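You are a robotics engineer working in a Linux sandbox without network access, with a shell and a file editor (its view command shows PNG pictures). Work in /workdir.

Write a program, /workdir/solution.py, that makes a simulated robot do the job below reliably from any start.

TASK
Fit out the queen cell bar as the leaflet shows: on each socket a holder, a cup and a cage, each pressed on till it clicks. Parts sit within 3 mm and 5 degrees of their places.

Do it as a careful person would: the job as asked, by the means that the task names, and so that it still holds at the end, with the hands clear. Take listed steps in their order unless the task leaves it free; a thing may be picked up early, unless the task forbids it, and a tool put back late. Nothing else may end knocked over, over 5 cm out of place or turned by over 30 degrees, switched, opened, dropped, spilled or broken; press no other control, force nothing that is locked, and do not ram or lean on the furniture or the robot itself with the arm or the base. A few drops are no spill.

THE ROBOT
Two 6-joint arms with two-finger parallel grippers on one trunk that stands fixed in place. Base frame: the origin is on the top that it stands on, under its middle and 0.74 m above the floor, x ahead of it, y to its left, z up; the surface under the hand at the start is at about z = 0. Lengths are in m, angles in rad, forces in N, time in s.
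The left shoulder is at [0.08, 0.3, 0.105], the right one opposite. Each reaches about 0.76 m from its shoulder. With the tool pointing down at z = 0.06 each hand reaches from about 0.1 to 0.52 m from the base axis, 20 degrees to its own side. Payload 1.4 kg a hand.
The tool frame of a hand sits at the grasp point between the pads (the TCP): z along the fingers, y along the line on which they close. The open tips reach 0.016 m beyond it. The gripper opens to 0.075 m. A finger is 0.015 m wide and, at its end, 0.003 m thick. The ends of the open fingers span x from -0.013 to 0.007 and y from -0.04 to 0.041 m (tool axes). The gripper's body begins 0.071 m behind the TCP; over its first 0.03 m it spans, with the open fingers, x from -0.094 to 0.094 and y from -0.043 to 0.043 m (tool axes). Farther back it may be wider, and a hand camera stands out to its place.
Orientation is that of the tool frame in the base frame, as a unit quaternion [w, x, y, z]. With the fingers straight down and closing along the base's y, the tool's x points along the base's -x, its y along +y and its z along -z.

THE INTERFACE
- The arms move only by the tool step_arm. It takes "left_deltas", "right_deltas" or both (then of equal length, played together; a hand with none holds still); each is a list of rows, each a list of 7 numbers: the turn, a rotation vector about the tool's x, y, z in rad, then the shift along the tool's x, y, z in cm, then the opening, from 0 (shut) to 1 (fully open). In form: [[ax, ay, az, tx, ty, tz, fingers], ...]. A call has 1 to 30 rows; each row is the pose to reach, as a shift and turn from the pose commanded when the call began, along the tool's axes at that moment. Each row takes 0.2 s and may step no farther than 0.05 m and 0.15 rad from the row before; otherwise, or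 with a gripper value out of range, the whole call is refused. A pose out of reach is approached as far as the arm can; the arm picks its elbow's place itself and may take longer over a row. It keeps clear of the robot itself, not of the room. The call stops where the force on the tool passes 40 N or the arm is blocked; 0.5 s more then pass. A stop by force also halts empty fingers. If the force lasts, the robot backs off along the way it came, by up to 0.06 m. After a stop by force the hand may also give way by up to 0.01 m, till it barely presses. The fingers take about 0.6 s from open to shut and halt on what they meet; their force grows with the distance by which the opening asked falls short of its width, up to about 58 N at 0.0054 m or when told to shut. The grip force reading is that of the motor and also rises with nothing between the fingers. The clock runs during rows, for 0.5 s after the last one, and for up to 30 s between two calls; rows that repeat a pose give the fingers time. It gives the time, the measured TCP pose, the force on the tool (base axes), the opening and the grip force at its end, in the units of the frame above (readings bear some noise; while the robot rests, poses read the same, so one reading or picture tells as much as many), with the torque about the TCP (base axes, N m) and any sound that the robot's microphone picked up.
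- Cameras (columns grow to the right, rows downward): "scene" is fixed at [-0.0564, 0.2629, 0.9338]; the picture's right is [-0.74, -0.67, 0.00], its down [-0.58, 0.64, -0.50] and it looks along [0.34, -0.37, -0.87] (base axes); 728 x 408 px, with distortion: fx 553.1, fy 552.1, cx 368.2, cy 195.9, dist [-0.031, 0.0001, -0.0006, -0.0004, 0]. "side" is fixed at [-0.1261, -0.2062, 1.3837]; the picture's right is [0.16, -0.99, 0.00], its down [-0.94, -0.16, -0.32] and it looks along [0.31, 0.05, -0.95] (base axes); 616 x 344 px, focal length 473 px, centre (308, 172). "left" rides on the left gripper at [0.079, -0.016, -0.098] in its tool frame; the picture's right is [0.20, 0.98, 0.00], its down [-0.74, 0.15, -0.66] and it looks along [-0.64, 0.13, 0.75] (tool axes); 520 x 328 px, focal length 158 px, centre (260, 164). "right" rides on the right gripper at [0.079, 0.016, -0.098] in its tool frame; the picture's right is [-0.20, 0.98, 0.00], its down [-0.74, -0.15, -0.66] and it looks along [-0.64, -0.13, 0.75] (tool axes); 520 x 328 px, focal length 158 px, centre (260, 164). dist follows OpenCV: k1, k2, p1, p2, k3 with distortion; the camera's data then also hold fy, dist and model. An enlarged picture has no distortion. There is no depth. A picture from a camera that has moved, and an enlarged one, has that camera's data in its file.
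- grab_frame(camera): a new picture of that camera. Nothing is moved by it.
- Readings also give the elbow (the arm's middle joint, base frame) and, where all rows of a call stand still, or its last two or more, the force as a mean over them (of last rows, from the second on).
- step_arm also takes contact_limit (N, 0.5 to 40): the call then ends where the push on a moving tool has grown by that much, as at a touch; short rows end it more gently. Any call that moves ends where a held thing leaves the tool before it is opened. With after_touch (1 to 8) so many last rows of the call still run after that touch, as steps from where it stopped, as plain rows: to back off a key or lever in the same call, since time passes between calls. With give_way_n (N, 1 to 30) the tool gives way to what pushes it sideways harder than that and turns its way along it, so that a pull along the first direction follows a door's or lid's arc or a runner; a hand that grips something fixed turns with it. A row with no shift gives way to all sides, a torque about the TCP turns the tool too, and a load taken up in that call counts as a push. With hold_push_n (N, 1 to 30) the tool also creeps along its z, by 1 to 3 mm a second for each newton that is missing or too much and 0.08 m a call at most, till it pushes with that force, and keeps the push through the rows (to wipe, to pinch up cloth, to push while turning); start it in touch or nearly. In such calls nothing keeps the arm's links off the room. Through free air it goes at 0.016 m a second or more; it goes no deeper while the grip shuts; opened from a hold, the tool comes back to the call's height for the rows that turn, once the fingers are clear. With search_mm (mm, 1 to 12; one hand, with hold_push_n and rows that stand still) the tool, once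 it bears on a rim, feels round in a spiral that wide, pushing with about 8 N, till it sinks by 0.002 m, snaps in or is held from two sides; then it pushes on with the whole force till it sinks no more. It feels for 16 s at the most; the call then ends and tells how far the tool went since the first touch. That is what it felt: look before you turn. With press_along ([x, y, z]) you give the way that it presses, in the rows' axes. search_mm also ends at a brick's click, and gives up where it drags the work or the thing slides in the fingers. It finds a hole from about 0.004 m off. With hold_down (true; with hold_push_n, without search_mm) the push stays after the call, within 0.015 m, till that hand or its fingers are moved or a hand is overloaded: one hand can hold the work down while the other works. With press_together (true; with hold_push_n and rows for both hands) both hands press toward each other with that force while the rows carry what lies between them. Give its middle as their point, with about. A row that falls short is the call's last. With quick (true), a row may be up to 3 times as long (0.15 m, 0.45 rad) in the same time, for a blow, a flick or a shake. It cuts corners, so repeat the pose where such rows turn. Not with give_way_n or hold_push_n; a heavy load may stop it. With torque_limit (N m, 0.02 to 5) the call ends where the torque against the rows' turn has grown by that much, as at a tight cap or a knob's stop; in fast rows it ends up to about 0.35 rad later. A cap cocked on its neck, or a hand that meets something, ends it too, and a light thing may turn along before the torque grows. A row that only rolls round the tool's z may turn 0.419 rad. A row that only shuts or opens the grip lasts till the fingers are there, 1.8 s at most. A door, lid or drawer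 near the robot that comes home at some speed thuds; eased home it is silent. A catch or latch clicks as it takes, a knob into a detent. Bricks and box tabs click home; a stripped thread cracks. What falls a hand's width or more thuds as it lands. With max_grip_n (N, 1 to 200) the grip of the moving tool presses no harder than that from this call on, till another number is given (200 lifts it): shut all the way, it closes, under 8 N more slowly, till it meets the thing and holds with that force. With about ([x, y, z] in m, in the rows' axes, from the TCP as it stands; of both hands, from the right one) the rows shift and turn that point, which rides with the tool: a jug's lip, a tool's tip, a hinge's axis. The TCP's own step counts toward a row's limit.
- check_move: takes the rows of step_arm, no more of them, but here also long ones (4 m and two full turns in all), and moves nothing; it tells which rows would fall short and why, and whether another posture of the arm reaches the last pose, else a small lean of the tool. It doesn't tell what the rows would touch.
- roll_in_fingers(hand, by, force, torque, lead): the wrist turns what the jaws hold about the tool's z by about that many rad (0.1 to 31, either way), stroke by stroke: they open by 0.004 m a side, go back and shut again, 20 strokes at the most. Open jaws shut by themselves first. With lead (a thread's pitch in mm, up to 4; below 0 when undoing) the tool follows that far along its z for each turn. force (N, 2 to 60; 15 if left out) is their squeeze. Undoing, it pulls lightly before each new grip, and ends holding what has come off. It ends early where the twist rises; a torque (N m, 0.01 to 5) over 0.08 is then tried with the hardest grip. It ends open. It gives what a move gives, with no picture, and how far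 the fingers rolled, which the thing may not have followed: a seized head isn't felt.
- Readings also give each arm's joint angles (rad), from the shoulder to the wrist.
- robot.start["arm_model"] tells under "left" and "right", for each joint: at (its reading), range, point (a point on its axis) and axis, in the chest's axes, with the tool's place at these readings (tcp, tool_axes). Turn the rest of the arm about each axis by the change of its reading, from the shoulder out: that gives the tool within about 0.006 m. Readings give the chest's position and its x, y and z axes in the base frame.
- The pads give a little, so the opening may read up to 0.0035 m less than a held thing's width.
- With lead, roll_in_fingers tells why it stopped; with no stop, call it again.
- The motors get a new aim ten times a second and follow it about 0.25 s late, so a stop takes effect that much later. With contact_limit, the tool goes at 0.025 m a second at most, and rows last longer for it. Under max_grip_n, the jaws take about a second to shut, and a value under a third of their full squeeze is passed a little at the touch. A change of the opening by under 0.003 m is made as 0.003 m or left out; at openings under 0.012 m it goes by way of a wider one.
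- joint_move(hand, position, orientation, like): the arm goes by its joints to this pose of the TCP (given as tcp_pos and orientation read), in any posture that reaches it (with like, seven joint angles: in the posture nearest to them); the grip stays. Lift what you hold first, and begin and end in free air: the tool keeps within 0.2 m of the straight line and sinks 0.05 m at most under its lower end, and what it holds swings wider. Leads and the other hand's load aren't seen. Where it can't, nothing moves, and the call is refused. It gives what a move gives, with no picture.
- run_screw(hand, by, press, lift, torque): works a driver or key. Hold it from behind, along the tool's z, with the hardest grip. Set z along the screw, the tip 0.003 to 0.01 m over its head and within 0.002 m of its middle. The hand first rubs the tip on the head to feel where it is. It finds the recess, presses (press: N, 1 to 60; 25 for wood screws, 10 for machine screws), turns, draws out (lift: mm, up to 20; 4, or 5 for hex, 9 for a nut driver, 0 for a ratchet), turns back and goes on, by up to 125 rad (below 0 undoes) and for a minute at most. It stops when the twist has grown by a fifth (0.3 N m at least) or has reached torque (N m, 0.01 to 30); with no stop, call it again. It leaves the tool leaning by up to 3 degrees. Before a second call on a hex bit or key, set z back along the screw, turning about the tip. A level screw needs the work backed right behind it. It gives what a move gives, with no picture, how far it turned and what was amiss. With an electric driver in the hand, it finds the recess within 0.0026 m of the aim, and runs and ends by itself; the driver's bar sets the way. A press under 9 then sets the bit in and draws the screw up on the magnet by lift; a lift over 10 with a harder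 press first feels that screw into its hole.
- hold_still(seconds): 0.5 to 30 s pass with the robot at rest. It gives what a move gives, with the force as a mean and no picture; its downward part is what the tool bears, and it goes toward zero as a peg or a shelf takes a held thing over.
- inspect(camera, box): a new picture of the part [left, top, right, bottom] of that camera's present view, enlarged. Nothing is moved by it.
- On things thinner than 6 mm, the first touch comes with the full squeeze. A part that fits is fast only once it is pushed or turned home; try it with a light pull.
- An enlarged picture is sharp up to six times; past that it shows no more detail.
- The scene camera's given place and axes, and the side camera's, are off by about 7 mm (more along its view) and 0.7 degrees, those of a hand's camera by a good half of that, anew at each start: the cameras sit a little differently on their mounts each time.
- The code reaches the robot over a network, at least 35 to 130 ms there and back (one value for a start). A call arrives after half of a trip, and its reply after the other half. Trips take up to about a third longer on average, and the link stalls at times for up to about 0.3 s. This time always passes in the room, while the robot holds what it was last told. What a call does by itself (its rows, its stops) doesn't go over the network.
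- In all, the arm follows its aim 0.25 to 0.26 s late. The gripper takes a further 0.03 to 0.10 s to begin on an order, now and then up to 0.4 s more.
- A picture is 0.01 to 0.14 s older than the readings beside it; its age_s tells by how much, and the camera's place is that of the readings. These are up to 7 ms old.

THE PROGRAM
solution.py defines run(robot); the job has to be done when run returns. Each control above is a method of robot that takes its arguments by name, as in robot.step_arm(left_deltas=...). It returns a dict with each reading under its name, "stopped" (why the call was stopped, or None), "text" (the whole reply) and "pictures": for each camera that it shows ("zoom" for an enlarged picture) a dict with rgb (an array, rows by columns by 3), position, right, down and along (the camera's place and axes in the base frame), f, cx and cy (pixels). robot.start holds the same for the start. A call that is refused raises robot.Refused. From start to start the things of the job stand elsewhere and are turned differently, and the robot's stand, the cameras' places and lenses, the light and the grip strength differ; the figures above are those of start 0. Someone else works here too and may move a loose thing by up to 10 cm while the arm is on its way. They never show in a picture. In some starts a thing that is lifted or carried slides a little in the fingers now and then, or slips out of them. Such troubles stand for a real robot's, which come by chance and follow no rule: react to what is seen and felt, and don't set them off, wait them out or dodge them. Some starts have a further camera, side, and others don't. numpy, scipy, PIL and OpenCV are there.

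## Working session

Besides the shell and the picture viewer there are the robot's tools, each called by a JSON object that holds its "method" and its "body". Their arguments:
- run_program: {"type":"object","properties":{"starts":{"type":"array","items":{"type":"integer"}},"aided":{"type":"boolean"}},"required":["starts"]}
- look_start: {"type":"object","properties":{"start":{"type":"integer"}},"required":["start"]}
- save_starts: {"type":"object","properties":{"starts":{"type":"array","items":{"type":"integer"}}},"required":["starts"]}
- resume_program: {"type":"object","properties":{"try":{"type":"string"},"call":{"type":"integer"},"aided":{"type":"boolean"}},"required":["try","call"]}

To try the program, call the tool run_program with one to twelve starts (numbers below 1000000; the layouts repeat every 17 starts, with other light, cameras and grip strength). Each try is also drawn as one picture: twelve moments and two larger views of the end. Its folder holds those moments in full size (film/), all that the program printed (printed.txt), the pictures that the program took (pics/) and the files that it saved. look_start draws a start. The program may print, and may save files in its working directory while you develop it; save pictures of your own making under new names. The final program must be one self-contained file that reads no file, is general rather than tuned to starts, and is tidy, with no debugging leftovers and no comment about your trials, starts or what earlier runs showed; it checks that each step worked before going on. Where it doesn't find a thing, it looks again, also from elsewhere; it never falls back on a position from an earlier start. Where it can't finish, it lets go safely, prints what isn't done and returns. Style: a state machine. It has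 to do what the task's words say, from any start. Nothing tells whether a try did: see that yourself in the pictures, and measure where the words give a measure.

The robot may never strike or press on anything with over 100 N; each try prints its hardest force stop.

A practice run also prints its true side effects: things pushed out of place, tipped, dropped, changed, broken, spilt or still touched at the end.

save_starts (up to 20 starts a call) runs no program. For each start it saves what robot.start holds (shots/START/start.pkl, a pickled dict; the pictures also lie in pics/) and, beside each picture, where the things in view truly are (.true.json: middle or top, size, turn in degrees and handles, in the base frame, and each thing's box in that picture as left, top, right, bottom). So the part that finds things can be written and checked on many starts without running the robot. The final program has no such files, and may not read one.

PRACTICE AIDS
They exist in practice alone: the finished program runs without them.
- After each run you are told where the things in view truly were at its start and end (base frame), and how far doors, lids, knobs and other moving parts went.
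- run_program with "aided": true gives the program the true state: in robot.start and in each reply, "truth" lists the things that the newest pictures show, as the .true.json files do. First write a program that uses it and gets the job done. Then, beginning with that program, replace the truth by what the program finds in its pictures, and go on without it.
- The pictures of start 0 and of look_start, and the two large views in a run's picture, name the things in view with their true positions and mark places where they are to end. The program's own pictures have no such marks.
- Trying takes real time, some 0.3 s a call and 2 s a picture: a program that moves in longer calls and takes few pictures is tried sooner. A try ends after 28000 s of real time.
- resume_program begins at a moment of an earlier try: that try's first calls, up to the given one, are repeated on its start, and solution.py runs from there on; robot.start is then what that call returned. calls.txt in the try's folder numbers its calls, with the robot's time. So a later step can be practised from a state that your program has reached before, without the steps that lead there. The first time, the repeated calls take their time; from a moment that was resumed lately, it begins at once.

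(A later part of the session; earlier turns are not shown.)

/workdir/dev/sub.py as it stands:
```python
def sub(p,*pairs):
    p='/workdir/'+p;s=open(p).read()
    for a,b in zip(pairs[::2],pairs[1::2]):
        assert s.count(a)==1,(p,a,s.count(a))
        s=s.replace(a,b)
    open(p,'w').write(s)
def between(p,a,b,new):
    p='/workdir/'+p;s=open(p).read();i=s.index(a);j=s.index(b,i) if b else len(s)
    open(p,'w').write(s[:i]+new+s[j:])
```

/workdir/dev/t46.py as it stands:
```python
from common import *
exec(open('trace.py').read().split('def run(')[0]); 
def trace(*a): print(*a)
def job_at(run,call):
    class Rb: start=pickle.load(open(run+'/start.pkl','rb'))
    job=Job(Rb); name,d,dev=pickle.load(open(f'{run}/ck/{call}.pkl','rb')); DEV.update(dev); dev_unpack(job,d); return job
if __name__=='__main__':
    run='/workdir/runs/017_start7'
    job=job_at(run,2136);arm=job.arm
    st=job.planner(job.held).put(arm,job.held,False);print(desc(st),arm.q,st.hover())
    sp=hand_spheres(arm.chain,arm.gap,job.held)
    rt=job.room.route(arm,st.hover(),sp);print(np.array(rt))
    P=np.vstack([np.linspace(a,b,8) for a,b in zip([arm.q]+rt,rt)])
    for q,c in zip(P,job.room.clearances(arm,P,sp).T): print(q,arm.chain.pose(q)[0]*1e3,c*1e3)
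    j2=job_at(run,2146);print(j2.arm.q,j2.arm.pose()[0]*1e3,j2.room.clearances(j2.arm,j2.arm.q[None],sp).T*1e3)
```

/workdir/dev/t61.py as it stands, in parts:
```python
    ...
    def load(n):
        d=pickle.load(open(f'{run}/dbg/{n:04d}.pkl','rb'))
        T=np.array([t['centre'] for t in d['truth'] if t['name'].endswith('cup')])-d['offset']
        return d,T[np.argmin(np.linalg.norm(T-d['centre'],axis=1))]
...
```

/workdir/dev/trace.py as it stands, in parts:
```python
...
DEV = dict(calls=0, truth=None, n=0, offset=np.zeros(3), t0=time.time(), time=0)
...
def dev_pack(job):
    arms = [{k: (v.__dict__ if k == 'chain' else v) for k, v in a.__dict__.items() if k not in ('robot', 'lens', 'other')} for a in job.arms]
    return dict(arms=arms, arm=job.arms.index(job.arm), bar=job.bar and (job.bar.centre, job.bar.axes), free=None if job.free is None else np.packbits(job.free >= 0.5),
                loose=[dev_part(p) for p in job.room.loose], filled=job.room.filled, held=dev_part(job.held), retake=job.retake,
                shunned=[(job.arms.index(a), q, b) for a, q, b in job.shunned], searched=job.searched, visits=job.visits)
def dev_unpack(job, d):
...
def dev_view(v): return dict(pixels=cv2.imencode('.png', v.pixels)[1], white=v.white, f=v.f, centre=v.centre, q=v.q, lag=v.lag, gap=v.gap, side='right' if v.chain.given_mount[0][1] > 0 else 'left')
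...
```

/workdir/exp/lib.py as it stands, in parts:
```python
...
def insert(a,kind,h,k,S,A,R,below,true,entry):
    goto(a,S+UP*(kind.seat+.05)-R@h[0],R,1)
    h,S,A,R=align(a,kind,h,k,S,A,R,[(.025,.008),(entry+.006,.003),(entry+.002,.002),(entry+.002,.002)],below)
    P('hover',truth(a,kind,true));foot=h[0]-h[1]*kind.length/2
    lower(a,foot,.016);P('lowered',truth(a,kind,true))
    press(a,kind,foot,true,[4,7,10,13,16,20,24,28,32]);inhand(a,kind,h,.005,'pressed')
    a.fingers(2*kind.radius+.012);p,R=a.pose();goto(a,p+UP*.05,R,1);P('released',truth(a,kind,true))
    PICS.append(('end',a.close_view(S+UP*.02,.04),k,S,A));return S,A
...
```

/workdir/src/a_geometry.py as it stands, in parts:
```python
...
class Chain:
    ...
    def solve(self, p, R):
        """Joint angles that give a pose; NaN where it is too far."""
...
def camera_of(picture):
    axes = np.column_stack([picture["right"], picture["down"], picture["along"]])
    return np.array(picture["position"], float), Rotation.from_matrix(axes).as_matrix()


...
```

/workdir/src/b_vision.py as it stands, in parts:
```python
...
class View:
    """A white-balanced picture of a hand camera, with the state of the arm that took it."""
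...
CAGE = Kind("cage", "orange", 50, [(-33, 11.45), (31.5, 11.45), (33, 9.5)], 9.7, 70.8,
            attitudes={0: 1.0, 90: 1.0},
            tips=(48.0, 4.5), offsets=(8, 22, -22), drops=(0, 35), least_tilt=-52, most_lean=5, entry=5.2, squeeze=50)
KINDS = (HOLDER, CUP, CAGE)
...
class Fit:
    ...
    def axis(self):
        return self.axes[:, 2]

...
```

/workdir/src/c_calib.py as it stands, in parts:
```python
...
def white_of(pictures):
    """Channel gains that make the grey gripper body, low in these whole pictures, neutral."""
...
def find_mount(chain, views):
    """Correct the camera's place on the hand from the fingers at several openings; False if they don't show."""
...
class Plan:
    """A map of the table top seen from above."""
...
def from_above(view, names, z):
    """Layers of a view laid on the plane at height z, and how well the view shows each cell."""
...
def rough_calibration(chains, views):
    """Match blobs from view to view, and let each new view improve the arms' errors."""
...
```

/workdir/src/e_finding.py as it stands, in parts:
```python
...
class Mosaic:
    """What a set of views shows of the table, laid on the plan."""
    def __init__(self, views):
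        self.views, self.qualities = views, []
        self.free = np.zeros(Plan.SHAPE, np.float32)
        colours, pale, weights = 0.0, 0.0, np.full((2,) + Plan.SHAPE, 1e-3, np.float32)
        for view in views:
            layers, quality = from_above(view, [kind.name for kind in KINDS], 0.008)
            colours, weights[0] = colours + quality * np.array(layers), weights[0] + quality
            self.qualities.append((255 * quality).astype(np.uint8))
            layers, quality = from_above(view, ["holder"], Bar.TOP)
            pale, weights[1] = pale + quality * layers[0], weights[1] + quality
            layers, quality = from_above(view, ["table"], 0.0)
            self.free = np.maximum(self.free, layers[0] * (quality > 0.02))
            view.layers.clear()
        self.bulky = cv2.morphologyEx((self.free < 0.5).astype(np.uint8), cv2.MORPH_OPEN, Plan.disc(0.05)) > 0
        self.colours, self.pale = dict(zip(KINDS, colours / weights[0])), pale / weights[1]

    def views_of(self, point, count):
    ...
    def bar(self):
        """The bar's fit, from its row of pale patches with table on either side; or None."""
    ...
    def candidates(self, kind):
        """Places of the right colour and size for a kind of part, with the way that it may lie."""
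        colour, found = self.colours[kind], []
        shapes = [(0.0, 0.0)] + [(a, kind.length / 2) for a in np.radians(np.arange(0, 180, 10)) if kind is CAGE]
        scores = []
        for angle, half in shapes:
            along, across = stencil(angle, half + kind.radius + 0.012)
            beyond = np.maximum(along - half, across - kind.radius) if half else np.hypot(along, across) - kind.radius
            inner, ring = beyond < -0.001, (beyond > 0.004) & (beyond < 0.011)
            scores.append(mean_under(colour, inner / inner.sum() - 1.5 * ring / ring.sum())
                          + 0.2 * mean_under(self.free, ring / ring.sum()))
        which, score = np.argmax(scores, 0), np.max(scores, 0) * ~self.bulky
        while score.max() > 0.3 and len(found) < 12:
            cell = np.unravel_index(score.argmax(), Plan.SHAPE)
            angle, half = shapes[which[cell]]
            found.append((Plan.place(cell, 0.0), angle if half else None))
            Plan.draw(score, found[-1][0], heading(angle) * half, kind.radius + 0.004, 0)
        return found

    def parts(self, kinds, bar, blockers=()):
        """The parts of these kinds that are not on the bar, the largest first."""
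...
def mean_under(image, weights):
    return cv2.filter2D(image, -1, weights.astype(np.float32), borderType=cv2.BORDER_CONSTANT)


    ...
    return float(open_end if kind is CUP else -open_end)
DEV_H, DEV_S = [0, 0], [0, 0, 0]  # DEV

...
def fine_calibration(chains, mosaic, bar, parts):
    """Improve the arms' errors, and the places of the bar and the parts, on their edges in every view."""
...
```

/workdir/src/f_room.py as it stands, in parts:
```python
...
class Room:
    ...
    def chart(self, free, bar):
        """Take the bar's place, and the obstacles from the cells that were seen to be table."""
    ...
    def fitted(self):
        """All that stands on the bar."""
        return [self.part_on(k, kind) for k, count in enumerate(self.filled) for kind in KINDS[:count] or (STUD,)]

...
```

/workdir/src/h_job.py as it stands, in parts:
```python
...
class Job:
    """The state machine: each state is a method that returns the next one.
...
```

View /workdir/v/b.png

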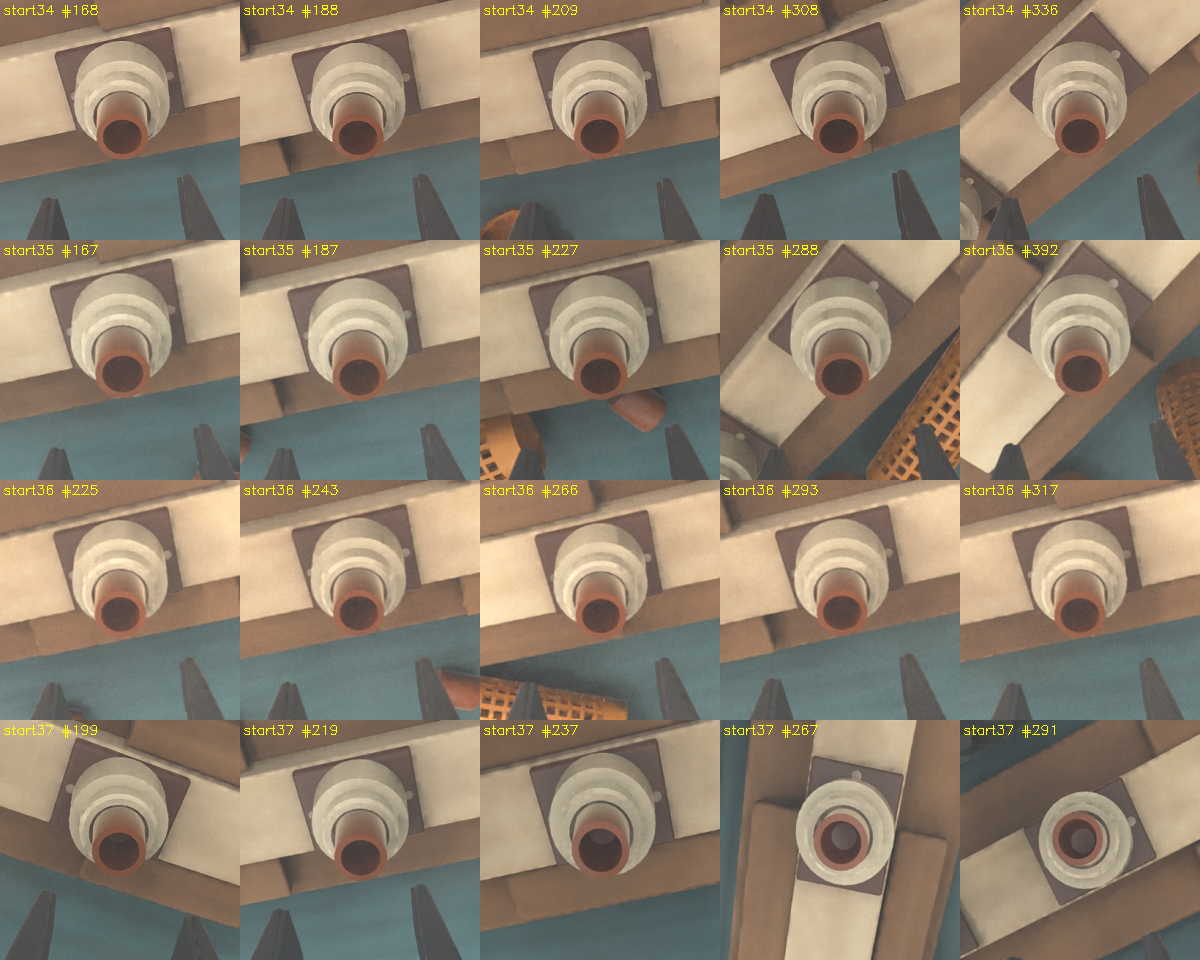

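View /workdir/v/a.png

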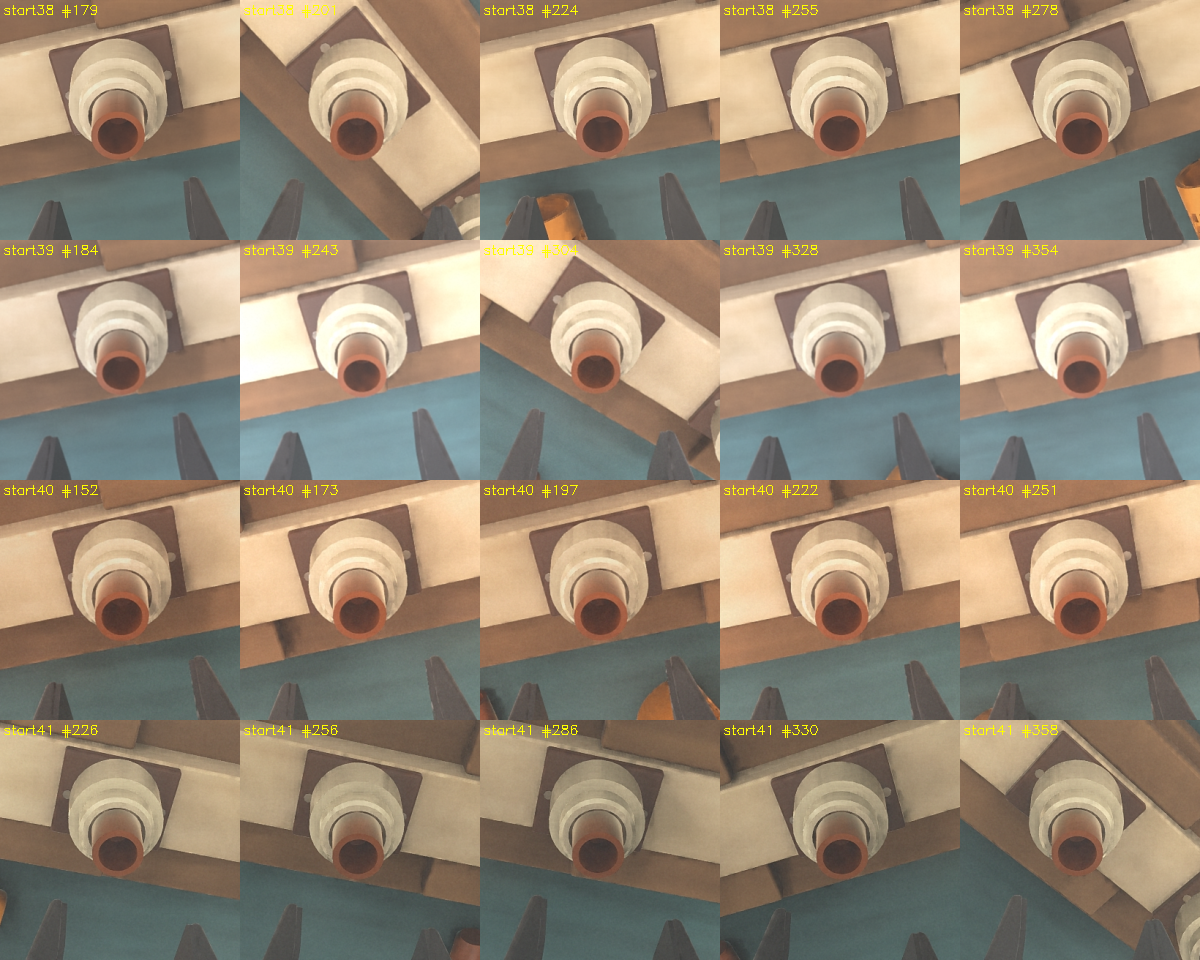

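```bash
cd /workdir; cat > dev/t75.py <<'E'
import sys,glob,re,cv2,numpy as np
run='/workdir/runs/'+sys.argv[1]
C=[l.split() for l in open(run+'/calls.txt') if l[0].isdigit()]
code=''.join({'joint_move':'j','hold_still':'h','step_arm':'s','inspect':'i','check_move':'c'}[c[3]] for c in C)
Z=sorted(glob.glob(run+'/pics/*_zoom.png'),key=lambda f:int(f.split('/')[-1].split('_')[0]))
idx=[k for k,c in enumerate(code) if c=='i']
a,b=int(sys.argv[2]),int(sys.argv[3])
print(re.sub(r'(.)\1{3,}',lambda m:'%s%d'%(m.group(1),len(m.group(0))),code[idx[a]:idx[b]].replace('jh','m')))
sel=[n for n in range(a,b+1) if 'iiii' not in code[max(idx[n]-3,0):idx[n]+4]]
print(len(sel),[(n,idx[n]+1,C[idx[n]][1]) for n in sel[::4]])
if len(sys.argv)>4: sel=[int(x) for x in sys.argv[4:]]
tiles=[]
for n in sel[:48]:
    im=cv2.resize(cv2.imread(Z[n]),(260,164),interpolation=cv2.INTER_AREA);cv2.putText(im,'#%d'%n,(3,14),0,.45,(0,255,255),1);tiles.append(im)
tiles+=[0*tiles[0]]*(-len(tiles)%6)
cv2.imwrite('/workdir/v/a.png',np.vstack([np.hstack(tiles[k:k+6]) for k in range(0,len(tiles),6)]))
E
python3 dev/t75.py 037_start35 513 788; ls runs/037_start35/film
```

```text
isjmi4mi4jmi4jjmi4mi4jjmi4mi4jmi4mi4jmsmi4mi4jmi4jmi4jmi4jmi4mi4smi4mi4jmi4jmi4mi4mi4mi4msmi4mi4mi4mi4jjmi4jjmi4jjjmi4mi4jmi4sjjmi4mi4jmi4jjmi4mi4jjjmi4jmi4jmi4mi4jmsmi4jmi4jmi4mi4jmi4jjmi4mi4smi4mi4mi4jmi4jmi4jmi4mi4mi4msmi4mi4mi4jmi4jjmi4jmi4jjjmi4jmi4mi4ccsjmimimmmimissimmmccjmiimiimmmiimiim10smmi
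16 [(513, 3362, '2994.3'), (777, 3837, '3264.4'), (781, 3856, '3279.2'), (785, 3868, '3287.7')]
00_0s.png
01_91s.png
02_179s.png
03_341s.png
04_641s.png
05_876s.png
06_1078s.png
07_1477s.png
08_2013s.png
09_2474s.png
10_2887s.png
11_3315s.png
```

View /workdir/runs/037_start35/film.png

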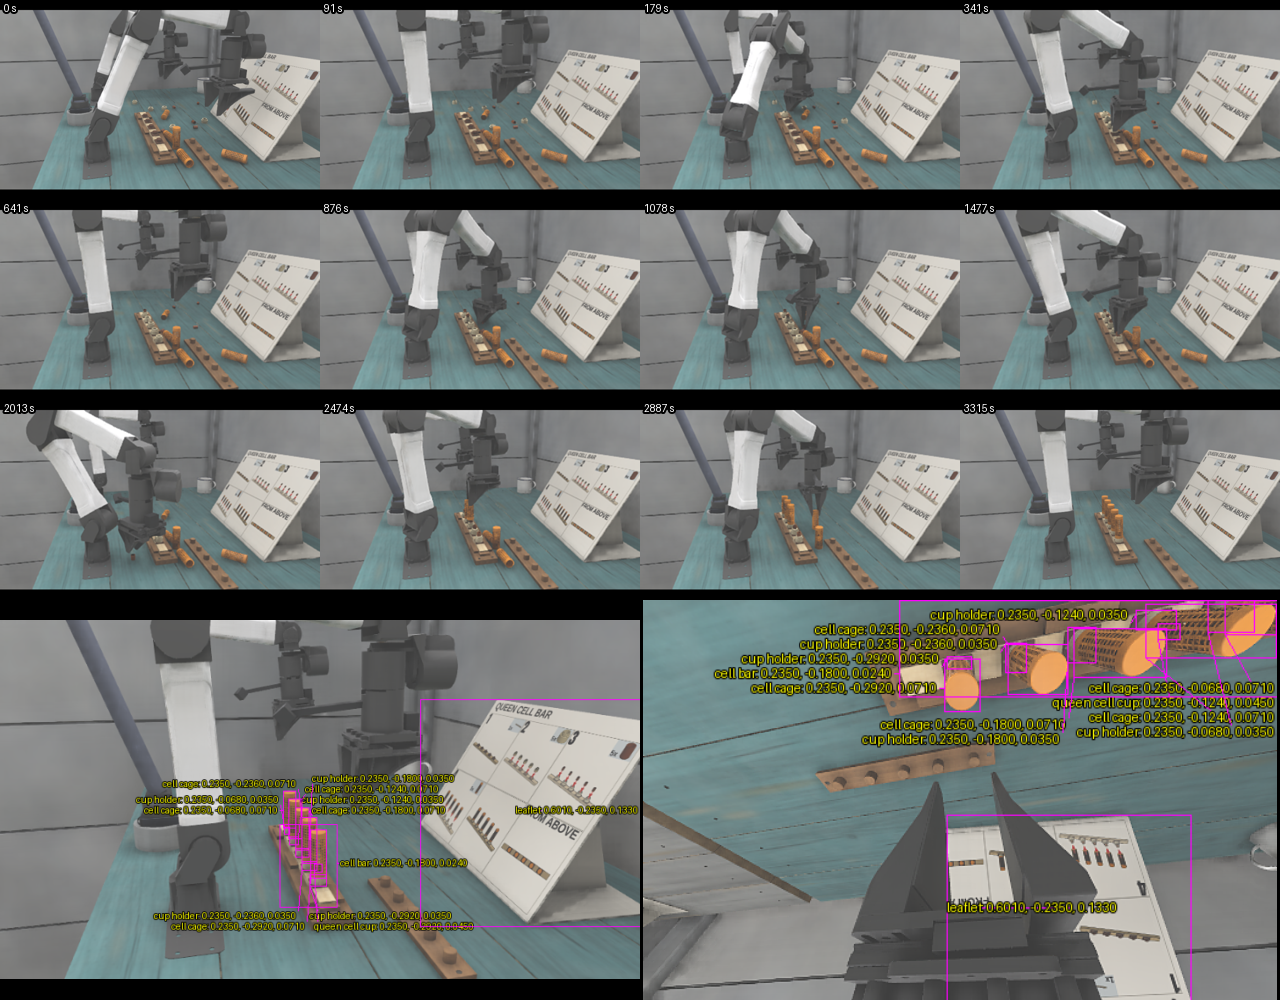

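```bash
cd /workdir; grep -H "^bar" runs/0[123]*_start1/log.txt runs/0[123]*_start18/log.txt 2>/dev/null | cut -c1-200; ls shots | tr '\n' ' '; echo; python3 - <<'E'
import json,glob
for s in range(17):
    for f in glob.glob(f'shots/{s}/pics/*scene*.true.json')[:1]:
        d=json.load(open(f)); T=d if isinstance(d,list) else d.get('things',d)
        print(s,[(t['name'][-4:],t['centre'],t.get('tilt')) for t in T if t['name'].split()[-1] in('cage','cup','holder') and (t['centre'][2]>0.0135)])
E
cat dev/t47.py | head -50
```

```text
runs/012_start1/log.txt:bar [ 246.02 -181.17   25.5 ] offset [-10.44  -0.66   0.  ] true [ 235. -180.   24.] Counter({'holder': 5, 'cup': 5, 'cage': 5})
runs/012_start1/log.txt:bar [ 246.02 -181.17   25.5 ] offset [-10.44  -0.66   0.  ] true [ 235. -180.   24.] Counter({'cage': 6, 'cup': 5, 'holder': 4})
runs/012_start1/log.txt:bar [ 246.02 -181.17   25.5 ] offset [-10.44  -0.66   0.  ] true [ 235. -180.   24.] Counter({'cup': 5, 'cage': 5, 'holder': 2})
runs/012_start1/log.txt:bar [ 246.02 -181.17   25.5 ] offset [-10.44  -0.66   0.  ] true [ 235. -180.   24.] Counter({'cage': 6, 'cup': 5, 'holder': 1})
runs/012_start1/log.txt:bar [ 246.02 -181.17   25.5 ] offset [-10.44  -0.66   0.  ] true [ 235. -180.   24.] Counter({'cup': 5, 'cage': 5, 'holder': 1})
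runs/012_start1/log.txt:bar [ 246.02 -181.17   25.5 ] offset [-10.44  -0.66   0.  ] true [ 235. -180.   24.] Counter({'cup': 5, 'cage': 5, 'holder': 1})
runs/012_start1/log.txt:bar [ 246.02 -181.17   25.5 ] offset [-10.44  -0.66   0.  ] true [ 235. -180.   24.] Counter({'cup': 5, 'cage': 5, 'holder': 1})
runs/012_start1/log.txt:bar [ 246.02 -181.17   25.5 ] offset [-10.44  -0.66   0.  ] true [ 235. -180.   24.] Counter({'cup': 5, 'cage': 5, 'holder': 1})
runs/012_start1/log.txt:bar [ 246.02 -181.17   25.5 ] offset [-10.44  -0.66   0.  ] true [ 235. -180.   24.] Counter({'cup': 5, 'cage': 5, 'holder': 1})
runs/012_start1/log.txt:bar [ 246.02 -181.17   25.5 ] offset [-10.44  -0.66   0.  ] true [ 235. -180.   24.] Counter({'cup': 5, 'cage': 5, 'holder': 1})
runs/012_start1/log.txt:bar [ 246.02 -181.17   25.5 ] offset [-10.44  -0.66   0.  ] true [ 235. -180.   24.] Counter({'cup': 5, 'cage': 5, 'holder': 1})
runs/012_start1/log.txt:bar [ 246.02 -181.17   25.5 ] offset [-10.44  -0.66   0.  ] true [ 235. -180.   24.] Counter({'cage': 6, 'cup': 5, 'holder': 1})
runs/012_start1/log.txt:bar [ 246.02 -181.17   25.5 ] offset [-10.44  -0.66   0.  ] true [ 235. -180.   24.] Counter({'cup': 5, 'cage': 5, 'holder': 1})
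runs/017_start1/log.txt:bar [ 246.62 -179.35   24.88] offset [-10.25  -1.78   0.  ] true [ 235. -180.   24.] Counter({'cage': 5, 'holder': 5, 'cup': 5})
runs/017_start1/log.txt:bar [ 246.62 -179.35   24.88] offset [-10.25  -1.78   0.  ] true [ 235. -180.   24.] Counter({'cage': 4, 'cup': 4})
runs/017_start1/log.txt:bar [ 246.62 -179.35   24.88] offset [-10.25  -1.78   0.  ] true [ 235. -180.   24.] Counter({'cage': 5, 'cup': 4})
runs/017_start1/log.txt:bar [ 246.62 -179.35   24.88] offset [-10.25  -1.78   0.  ] true [ 235. -180.   24.] Counter({'cage': 4, 'cup': 4})
runs/017_start1/log.txt:bar [ 246.62 -179.35   24.88] offset [-10.25  -1.78   0.  ] true [ 235. -180.   24.] Counter({'cage': 4, 'cup': 4})
runs/021_start1/log.txt:bar [ 246.17 -178.46   24.05] offset [-9.6  -1.71  0.  ] true [ 235. -180.   24.] Counter({'cage': 5, 'holder': 5, 'cup': 5})
runs/021_start1/log.txt:bar [ 246.17 -178.46   24.05] offset [-9.6  -1.71  0.  ] true [ 235. -180.   24.] Counter({'cage': 5, 'cup': 1})
runs/021_start1/log.txt:bar [ 246.17 -178.46   24.05] offset [-9.6  -1.71  0.  ] true [ 235. -180.   24.] Counter({'cage': 6, 'cup': 1})
runs/021_start1/log.txt:bar [ 246.17 -178.46   24.05] offset [-9.6  -1.71  0.  ] true [ 235. -180.   24.] Counter({'cage': 6, 'cup': 1})
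runs/021_start1/log.txt:bar [ 246.17 -178.46   24.05] offset [-9.6  -1.71  0.  ] true [ 235. -180.   24.] Counter({'cage': 5, 'cup': 1})
runs/021_start1/log.txt:bar [ 246.17 -178.46   24.05] offset [-9.6  -1.71  0.  ] true [ 235. -180.   24.] Counter({'cage': 5, 'cup': 1})
runs/021_start1/log.txt:bar [ 246.17 -178.46   24.05] offset [-9.6  -1.71  0.  ] true [ 235. -180.   24.] Counter({'cage': 5, 'cup': 1})
runs/021_start1/log.txt:bar [ 246.17 -178.46   24.05] offset [-9.6  -1.71  0.  ] true [ 235. -180.   24.] Counter({'cage': 5, 'cup': 1})
runs/021_start1/log.txt:bar [ 246.17 -178.46   24.05] offset [-9.6  -1.71  0.  ] true [ 235. -180.   24.] Counter({'cage': 5, 'cup': 1})
runs/021_start1/log.txt:bar [ 246.17 -178.46   24.05] offset [-9.6  -1.71  0.  ] true [ 235. -180.   24.] Counter({'cage': 5, 'cup': 1})
runs/021_start1/log.txt:bar [ 246.17 -178.46   24.05] offset [-9.6  -1.71  0.  ] true [ 235. -180.   24.] Counter({'cage': 5, 'cup': 1})
runs/024_start1/log.txt:bar [ 246.53 -179.71   25.21] offset [-10.42  -1.76   0.  ] true [ 235. -180.   24.] Counter({'cage': 5, 'holder': 5, 'cup': 5})
runs/024_start1/log.txt:bar [ 246.53 -179.71   25.21] offset [-10.42  -1.76   0.  ] true [ 235. -180.   24.] Counter({'cage': 5, 'cup': 1})
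runs/028_start1/log.txt:bar [ 246.26 -180.33   24.71] offset [-9.79 -1.11  0.  ] true [ 235. -180.   24.] Counter({'cage': 5, 'holder': 5, 'cup': 5})
runs/029_start1/log.txt:bar [ 246.55 -180.54   24.96] offset [-10.73  -1.09   0.  ] true [ 235. -180.   24.] Counter({'cage': 6, 'holder': 5, 'cup': 5})
runs/030_start1/log.txt:bar [ 246.39 -179.13   24.44] offset [-9.77 -2.23  0.  ] true [ 235. -180.   24.] Counter({'cage': 5, 'holder': 5, 'cup': 5})
0 1 10 11 12 13 14 15 16 2 3 4 5 6 7 8 9 
0 []
1 [('cage', [0.286, -0.296, 0.033], 0)]
2 []
3 []
4 [('cage', [0.312, -0.263, 0.018], 79)]
5 []
6 []
7 []
8 []
9 []
10 []
11 []
12 []
13 []
14 [('cage', [0.292, -0.16, 0.019], 90)]
15 []
16 [('cage', [0.348, -0.291, 0.016], 99)]
# recognition test on all logged approach pictures with truth
from pics import *
import os
def collect():
    rows=[]
    for run in sorted(glob.glob('/workdir/runs/0[12]*_start*')):
        if not glob.glob(run+'/ck/*.pkl'): continue
        for f in sorted(glob.glob(run+'/dbg/*.pkl')):
            d=pickle.load(open(f,'rb'))
            if d['tag'] not in('seen','UNSEEN') or not d.get('truth') or not d.get('extra'): continue
            T=[t for t in d['truth'] if t['name'].endswith(d['shape'])]
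            if not T: continue
            exp=d['extra'][1]
            t=min(T,key=lambda t:np.linalg.norm(np.array(t['centre'])-d['offset']-exp))
            c=np.array(t['centre'])-d['offset']
            if np.linalg.norm(c-exp)<.02: rows.append((run,int(f[-8:-4]),d['shape'],c,t['tilt'],exp))
    pickle.dump(rows,open('appr2.pkl','wb'));return rows
def test(kinds,rows,only=None):
    ims=[];res=Counter();errs={}
    for run,n,k,c,tilt,exp in rows:
        if k not in kinds or (only is not None and round(tilt/30)*30 not in only): continue
        v,d=load_pic(run,n);kind=KN[k]
        s=recognise([v],kind,exp,0.016)
        if s is None: out='none'
        else:
            tl=np.degrees(np.arccos(s.axis[2]));out='ok' if abs(tl-tilt)<15 else 'wrong%d'%(round(tl/30)*30)
            if out=='ok': errs.setdefault((k,round(tilt/30)*30),[]).append((s.centre-c)[2]*1e3)
        res[k,round(tilt/30)*30,out]+=1
        if out!='ok':
            r=run[-10:].replace('start','');print(r,n,k,tilt,out,end='; ')
            im=draw(v,[(kind,s.centre,frame_of(s.axis))]) if s else bgr(v);uv=v.project(c)[0].astype(int).clip(0,[520,328])
            im=np.pad(im,((100,100),(100,100),(0,0)))[uv[1]:uv[1]+200,uv[0]:uv[0]+200].copy()
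            cv2.putText(im,'%s %d %s %d'%(r,n,out,tilt),(2,12),0,.42,(0,255,255),1);ims.append(im)
    print();print(sorted(res.items()));print({k:np.percentile(e,[5,50,95]) for k,e in errs.items()})
    if ims: mont(ims[:28],'/workdir/v/a.png',7,1)
if __name__=='__main__':
    rows=collect() if '-c' in sys.argv else pickle.load(open('appr2.pkl','rb'))
    print(Counter((r[2],round(r[4]/30)*30) for r in rows))
    test(sys.argv[1:],rows)
```

{"method": "save_starts", "body": {"starts": [35]}}

```text
shots/35: start.pkl, pics/000_scene.true.json, pics/000_right.true.json, pics/000_left.true.json, pics/000_side.true.json
```

```bash
cd /workdir/dev; cat > replay.py <<'E'
# rebuild the views of a final-build run from its pictures
from t46 import *
import re
def trace(*a): pass
def load_run(run,s):
    class Rb: start=pickle.load(open(f'/workdir/shots/{s}/start.pkl','rb'))
    job=Job(Rb)
    C=[l.split() for l in open(run+'/calls.txt') if l[0].isdigit()]
    code=''.join({'joint_move':'j','hold_still':'h','step_arm':'s','inspect':'i','check_move':'c'}[c[3]] for c in C)
    Z=sorted(glob.glob(run+'/pics/*_zoom.png'),key=lambda f:int(f.split('/')[-1].split('_')[0]))
    def pic(n): return {**json.load(open(Z[n][:-3]+'json')),'rgb':cv2.imread(Z[n])[:,:,::-1]}
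    def view(arm,p,gap):
        place,axes=camera_of(p);R=axes@arm.chain.given_mount[1].T
        return View(p,arm.white,arm.chain,arm.chain.solve(place-R@arm.chain.given_mount[0],R),0.,gap)
    def wide(arm,n):
        t=[pic(n+k) for k in range(4)]
        return view(arm,{**t[0],'rgb':np.vstack([np.hstack([t[0]['rgb'],t[1]['rgb']]),np.hstack([t[2]['rgb'],t[3]['rgb']])])},0.)
    n=0;views=[]
    for arm,cnt in zip(job.arms,(9,7)):
        f=[view(arm,pic(n),.075),view(arm,pic(n+1),.025)];n+=2
        W=[wide(arm,n+4*k) for k in range(cnt)];n+=4*cnt
        arm.white[:]=white_of([v.pixels for v in W]);find_mount(arm.chain,f);views+=W
    chains=[a.chain for a in job.arms]
    rough_calibration(chains,views);m=Mosaic(views);bar=m.bar();job.room.loose=m.parts(KINDS,bar);fine_calibration(chains,m,bar,job.room.loose)
    m=Mosaic(views);job.bar=m.bar();job.room.chart(m.free,job.bar)
    groups=[]
    for g in re.finditer(r's(?:[jh]*iiii){4,}',code):
        first=code[:g.start()].count('i')
        if first<n: continue
        arm=job.arms[pic(first)['position'][1]>0]
        groups.append((first,arm,g.group(0).count('i')//4))
    searches=[[(arm,f+4*k) for f,arm,c in groups[i:i+2] for k in range(c)] for i in range(0,len(groups),2)]
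    return job,views,searches,wide
if __name__=='__main__':
    job,views,searches,wide=load_run('/workdir/runs/037_start35',35)
    print(job.bar.centre)
    for p in job.room.loose: print(p.kind.name,p.centre*1e3,p.axis)
    pickle.dump([[dev_view(v) for v in views]]+[[dev_view(wide(*x)) for x in s] for s in searches],open('/tmp/v35.pkl','wb'))
    pickle.dump(dev_pack(type('J',(),dict(job.__dict__,free=Mosaic(views).free))),open('/tmp/j35.pkl','wb'))
    for s in [None]+searches:
        m=Mosaic([wide(*x) for x in s] if s else views)
        print(s and s[0][1],[(np.rint(p[:2]*1e3),a is not None) for p,a in m.candidates(CAGE)])
E
time python3 replay.py
```

```text
[ 0.25 -0.18  0.02]
cage [ 426.65 -400.66   10.92] [ 0.67 -0.74 -0.04]
cage [334.6  -30.72  11.79] [-0.45 -0.89 -0.02]
cage [ 293.63 -378.25   17.99] [ 0.06 -0.98 -0.21]
cage [ 294.14 -243.62   10.63] [ 0.26 -0.96 -0.09]
cage [ 275.64 -399.33   16.12] [0.99 0.07 0.15]
holder [ 326.71 -157.99    8.95] [-0.  0.  1.]
holder [294.91  68.87   9.03] [-0.01 -0.01  1.  ]
holder [243.26 192.2    7.81] [ 0.01 -0.01  1.  ]
holder [355.5   66.35   8.31] [-0.01 -0.01  1.  ]
holder [ 463.92 -121.68    7.87] [-0.01 -0.01  1.  ]
cup [402.87  75.82   5.9 ] [-0.02  1.   -0.05]
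cup [ 418.72 -120.68    6.21] [ 0.22 -0.97  0.02]
cup [ 407.53 -170.47    6.35] [-1.    0.02  0.02]
cup [ 284.18 -175.7     6.09] [-0.78 -0.62 -0.03]
cup [531.87 109.31   5.06] [-0.39 -0.92  0.  ]
None [(array([ 432., -406.]), True), (array([338., -28.]), True), (array([ 296., -380.]), True), (array([ 296., -242.]), True), (array([346., -50.]), True), (array([ 452., -404.]), True), (array([ 436., -384.]), True), (array([ 278., -404.]), True), (array([324., -72.]), True), (array([ 424., -424.]), True), (array([360., -24.]), True), (array([318., -26.]), True)]
290 [(array([ 434., -406.]), True), (array([ 296., -380.]), True), (array([336., -28.]), True), (array([ 296., -240.]), True), (array([340., -56.]), True), (array([ 282., -404.]), True), (array([ 430., -428.]), True), (array([ 432., -378.]), True), (array([350., -42.]), True), (array([ 452., -400.]), True), (array([358., -24.]), True), (array([ 294., -426.]), True)]
514 [(array([ 334., -300.]), True), (array([ 312., -334.]), False), (array([ 266., -296.]), True), (array([ 324., -316.]), True)]
578 [(array([ 260., -320.]), True)]
642 [(array([ 178., -356.]), False), (array([ 184., -340.]), True), (array([ 164., -344.]), True), (array([ 200., -346.]), True), (array([ 182., -178.]), False)]
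706 [(array([ 328., -282.]), True), (array([ 318., -148.]), False)]
real	0m52.873s
user	0m54.048s
sys	0m2.346s
```

```bash
cd /workdir; python3 - <<'E'
import sys; sys.path.insert(0,'dev')
from sub import sub
sub('src/e_finding.py',
'''        colours, pale, weights = 0.0, 0.0, np.full((2,) + Plan.SHAPE, 1e-3, np.float32)
''','''        colours, pale, tops, weights = 0.0, 0.0, 0.0, np.full((3,) + Plan.SHAPE, 1e-3, np.float32)
''',
'''            layers, quality = from_above(view, ["table"], 0.0)
''','''            layers, quality = from_above(view, ["cage"], CAGE.length)
            tops, weights[2] = tops + quality * layers[0], weights[2] + quality
            layers, quality = from_above(view, ["table"], 0.0)
''',
'''        self.colours, self.pale = dict(zip(KINDS, colours / weights[0])), pale / weights[1]
''','''        self.colours = dict(zip(KINDS, colours / weights[0]))
        self.pale, self.tops = pale / weights[1], tops / weights[2]      # of the bar, and of cages that stand
''',
'''        colour, found = self.colours[kind], []
        shapes = [(0.0, 0.0)] + [(a, kind.length / 2) for a in np.radians(np.arange(0, 180, 10)) if kind is CAGE]
        scores = []
        for angle, half in shapes:
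''','''        shapes = [(0.0, 0.0)] + [(a, kind.length / 2) for a in np.radians(np.arange(0, 180, 10)) if kind is CAGE]
        scores, found = [], []
        for angle, half in shapes:
            colour = self.tops if kind is CAGE and not half else self.colours[kind]
''',
'''            found.append((Plan.place(cell, 0.0), angle if half else None))
''','''            found.append((Plan.place(cell, 0.0), angle if half else None))
            DEV_C.append(score[cell])  # DEV
''',
'''DEV_H, DEV_S = [0, 0], [0, 0, 0]  # DEV''','''DEV_H, DEV_S, DEV_C = [0, 0], [0, 0, 0], []  # DEV''')
E
cd dev; cat > t76.py <<'E'
from t46 import *
def trace(*a): pass
class Rb: start=pickle.load(open('/workdir/shots/35/start.pkl','rb'))
job=Job(Rb);dev_unpack(job,pickle.load(open('/tmp/j35.pkl','rb')))
def mk(job,d): return View(dict(rgb=cv2.imdecode(d['pixels'],1),f=d['f'],cx=d['centre'][0]+.5,cy=d['centre'][1]+.5),d['white'],job.arms[d['side']=='left'].chain,d['q'],d['lag'],d['gap'])
ims=[]
for k,vs in enumerate(pickle.load(open('/tmp/v35.pkl','rb'))):
    m=Mosaic([mk(job,d) for d in vs]);DEV_C.clear()
    print(k,[(*np.rint(p[:2]*1e3).astype(int).tolist(),'LS'[a is None],round(float(s),2)) for (p,a),s in zip(m.candidates(CAGE),DEV_C)])
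    job.room.filled=np.array([[0]*5,[2,2,2,2,1],[3,3,2,3,3],[3,3,2,3,3],[3,3,2,3,3],[3,3,2,3,3]][k])
    print('   ',[(np.rint(p.centre*1e3).tolist(),round(p.axis[2],1)) for p in m.parts([CAGE],job.bar,job.room.fitted() if k else ())])
    ims.append(np.vstack([m.colours[CAGE][80:280,150:410],m.tops[80:280,150:410]]))
cv2.imwrite('/workdir/v/a.png',np.hstack(ims)*255)
E
time python3 t76.py
```

```text
0 [(432, -406, 'L', 1.05), (296, -298, 'S', 1.0), (338, -28, 'L', 0.98), (296, -380, 'L', 0.93), (296, -242, 'L', 0.85), (-34, -740, 'S', 0.49), (400, -416, 'S', 0.47), (316, -74, 'S', 0.44), (254, -400, 'S', 0.44), (-24, -678, 'S', 0.43), (276, -350, 'S', 0.42), (2, -730, 'S', 0.41)]
    [([426.0, -400.0, 11.0], np.float64(-0.0)), ([296.0, -298.0, 34.0], np.float64(1.0)), ([335.0, -31.0, 12.0], np.float64(-0.0)), ([295.0, -382.0, 10.0], np.float64(-0.1)), ([293.0, -243.0, 12.0], np.float64(-0.1))]
1 [(434, -406, 'L', 1.03), (296, -296, 'S', 1.0), (296, -380, 'L', 0.96), (336, -28, 'L', 0.95), (296, -240, 'L', 0.81), (306, -64, 'S', 0.75), (298, 24, 'S', 0.57), (-26, -488, 'S', 0.44), (246, -394, 'S', 0.42), (324, -94, 'S', 0.41), (340, -56, 'L', 0.38), (388, -366, 'S', 0.38)]
    [([427.0, -400.0, 10.0], np.float64(-0.0)), ([297.0, -297.0, 34.0], np.float64(1.0)), ([293.0, -380.0, 9.0], np.float64(-0.1)), ([335.0, -29.0, 11.0], np.float64(-0.0)), ([293.0, -242.0, 14.0], np.float64(-0.2))]
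2 [(302, -296, 'S', 1.1), (-6, -162, 'S', 0.52), (42, -730, 'S', 0.5), (24, -732, 'S', 0.46), (240, -184, 'S', 0.43), (-14, -634, 'S', 0.41), (252, -294, 'S', 0.41), (334, -300, 'L', 0.36), (-4, -124, 'S', 0.36), (-2, -582, 'S', 0.35), (268, -296, 'L', 0.32), (6, -654, 'S', 0.31)]
    [([305.0, -296.0, 34.0], np.float64(1.0))]
3 [(302, -294, 'S', 1.12), (-48, -576, 'S', 0.66), (250, -300, 'S', 0.53), (240, -120, 'S', 0.48), (-26, -648, 'S', 0.41), (-26, -698, 'S', 0.39), (260, -320, 'L', 0.39), (-26, -458, 'S', 0.37), (-48, -676, 'S', 0.36), (240, -48, 'S', 0.35), (-6, -722, 'S', 0.34), (-24, -424, 'S', 0.34)]
    [([305.0, -296.0, 33.0], np.float64(1.0))]
4 [(304, -296, 'S', 1.04), (184, -342, 'L', 0.51), (166, -340, 'L', 0.46), (200, -348, 'L', 0.43), (154, -352, 'L', 0.33), (238, -72, 'S', 0.3)]
    [([306.0, -297.0, 32.0], np.float64(1.0))]
5 [(304, -296, 'S', 1.04), (242, -182, 'S', 0.51), (-40, 42, 'S', 0.37), (328, -282, 'L', 0.37), (242, -112, 'S', 0.35), (64, -742, 'S', 0.35), (-38, 8, 'S', 0.33), (-38, 66, 'S', 0.33)]
    [([305.0, -295.0, 33.0], np.float64(1.0))][ WARN:0@50.182] global loadsave.cpp:1063 imwrite_ Unsupported depth image for selected encoder is fallbacked to CV_8U.

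real	0m50.447s
user	0m54.427s
sys	0m2.151s
```

View /workdir/v/a.png

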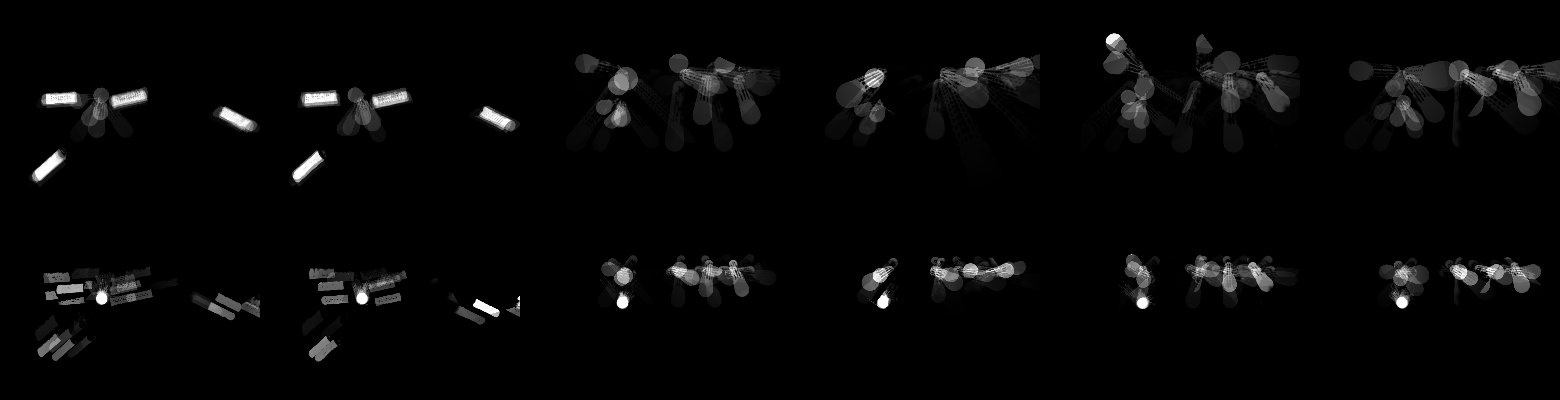

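```bash
cd /workdir; python3 - <<'E'
import sys; sys.path.insert(0,'dev')
from sub import sub
sub('src/e_finding.py',
'''                          + 0.2 * mean_under(self.free, ring / ring.sum()))
''','''                          + 0.2 * mean_under(self.free, ring / ring.sum()) - 0.3 * (colour is self.tops))
''')
E
python3 dev/t75.py 037_start35 188 288 $(seq 188 235) >/dev/null; cp v/a.png v/b.png; python3 dev/t75.py 037_start35 288 392
```

```text
ic10sjmismi4mi4jmi4jmi4mi4jmi4jmi4jjmi4jmi4jmsmi4mi4mi4jmi4mi4jmi4mi4msmimim7smmmsmimim7smmmsmimim7smmmsjjmimim10smmmsjjmimim7smmmsjmimim8immissimmmcjjm9smmmcsjmiccsjjmimim8immissimmmjm11smmmsj5mimmim7imissimmmcj4m9smmmcsmimimmmimmissimmmcjmiimmiimiim10smmi
41 [(288, 1779, '1583.9'), (356, 1938, '1691.8'), (360, 1996, '1747.1'), (364, 2061, '1808.8'), (368, 2089, '1833.6'), (372, 2157, '1896.3'), (376, 2215, '1952.2'), (380, 2277, '2010.1'), (384, 2295, '2025.4'), (388, 2313, '2038.7'), (392, 2344, '2065.6')]
```

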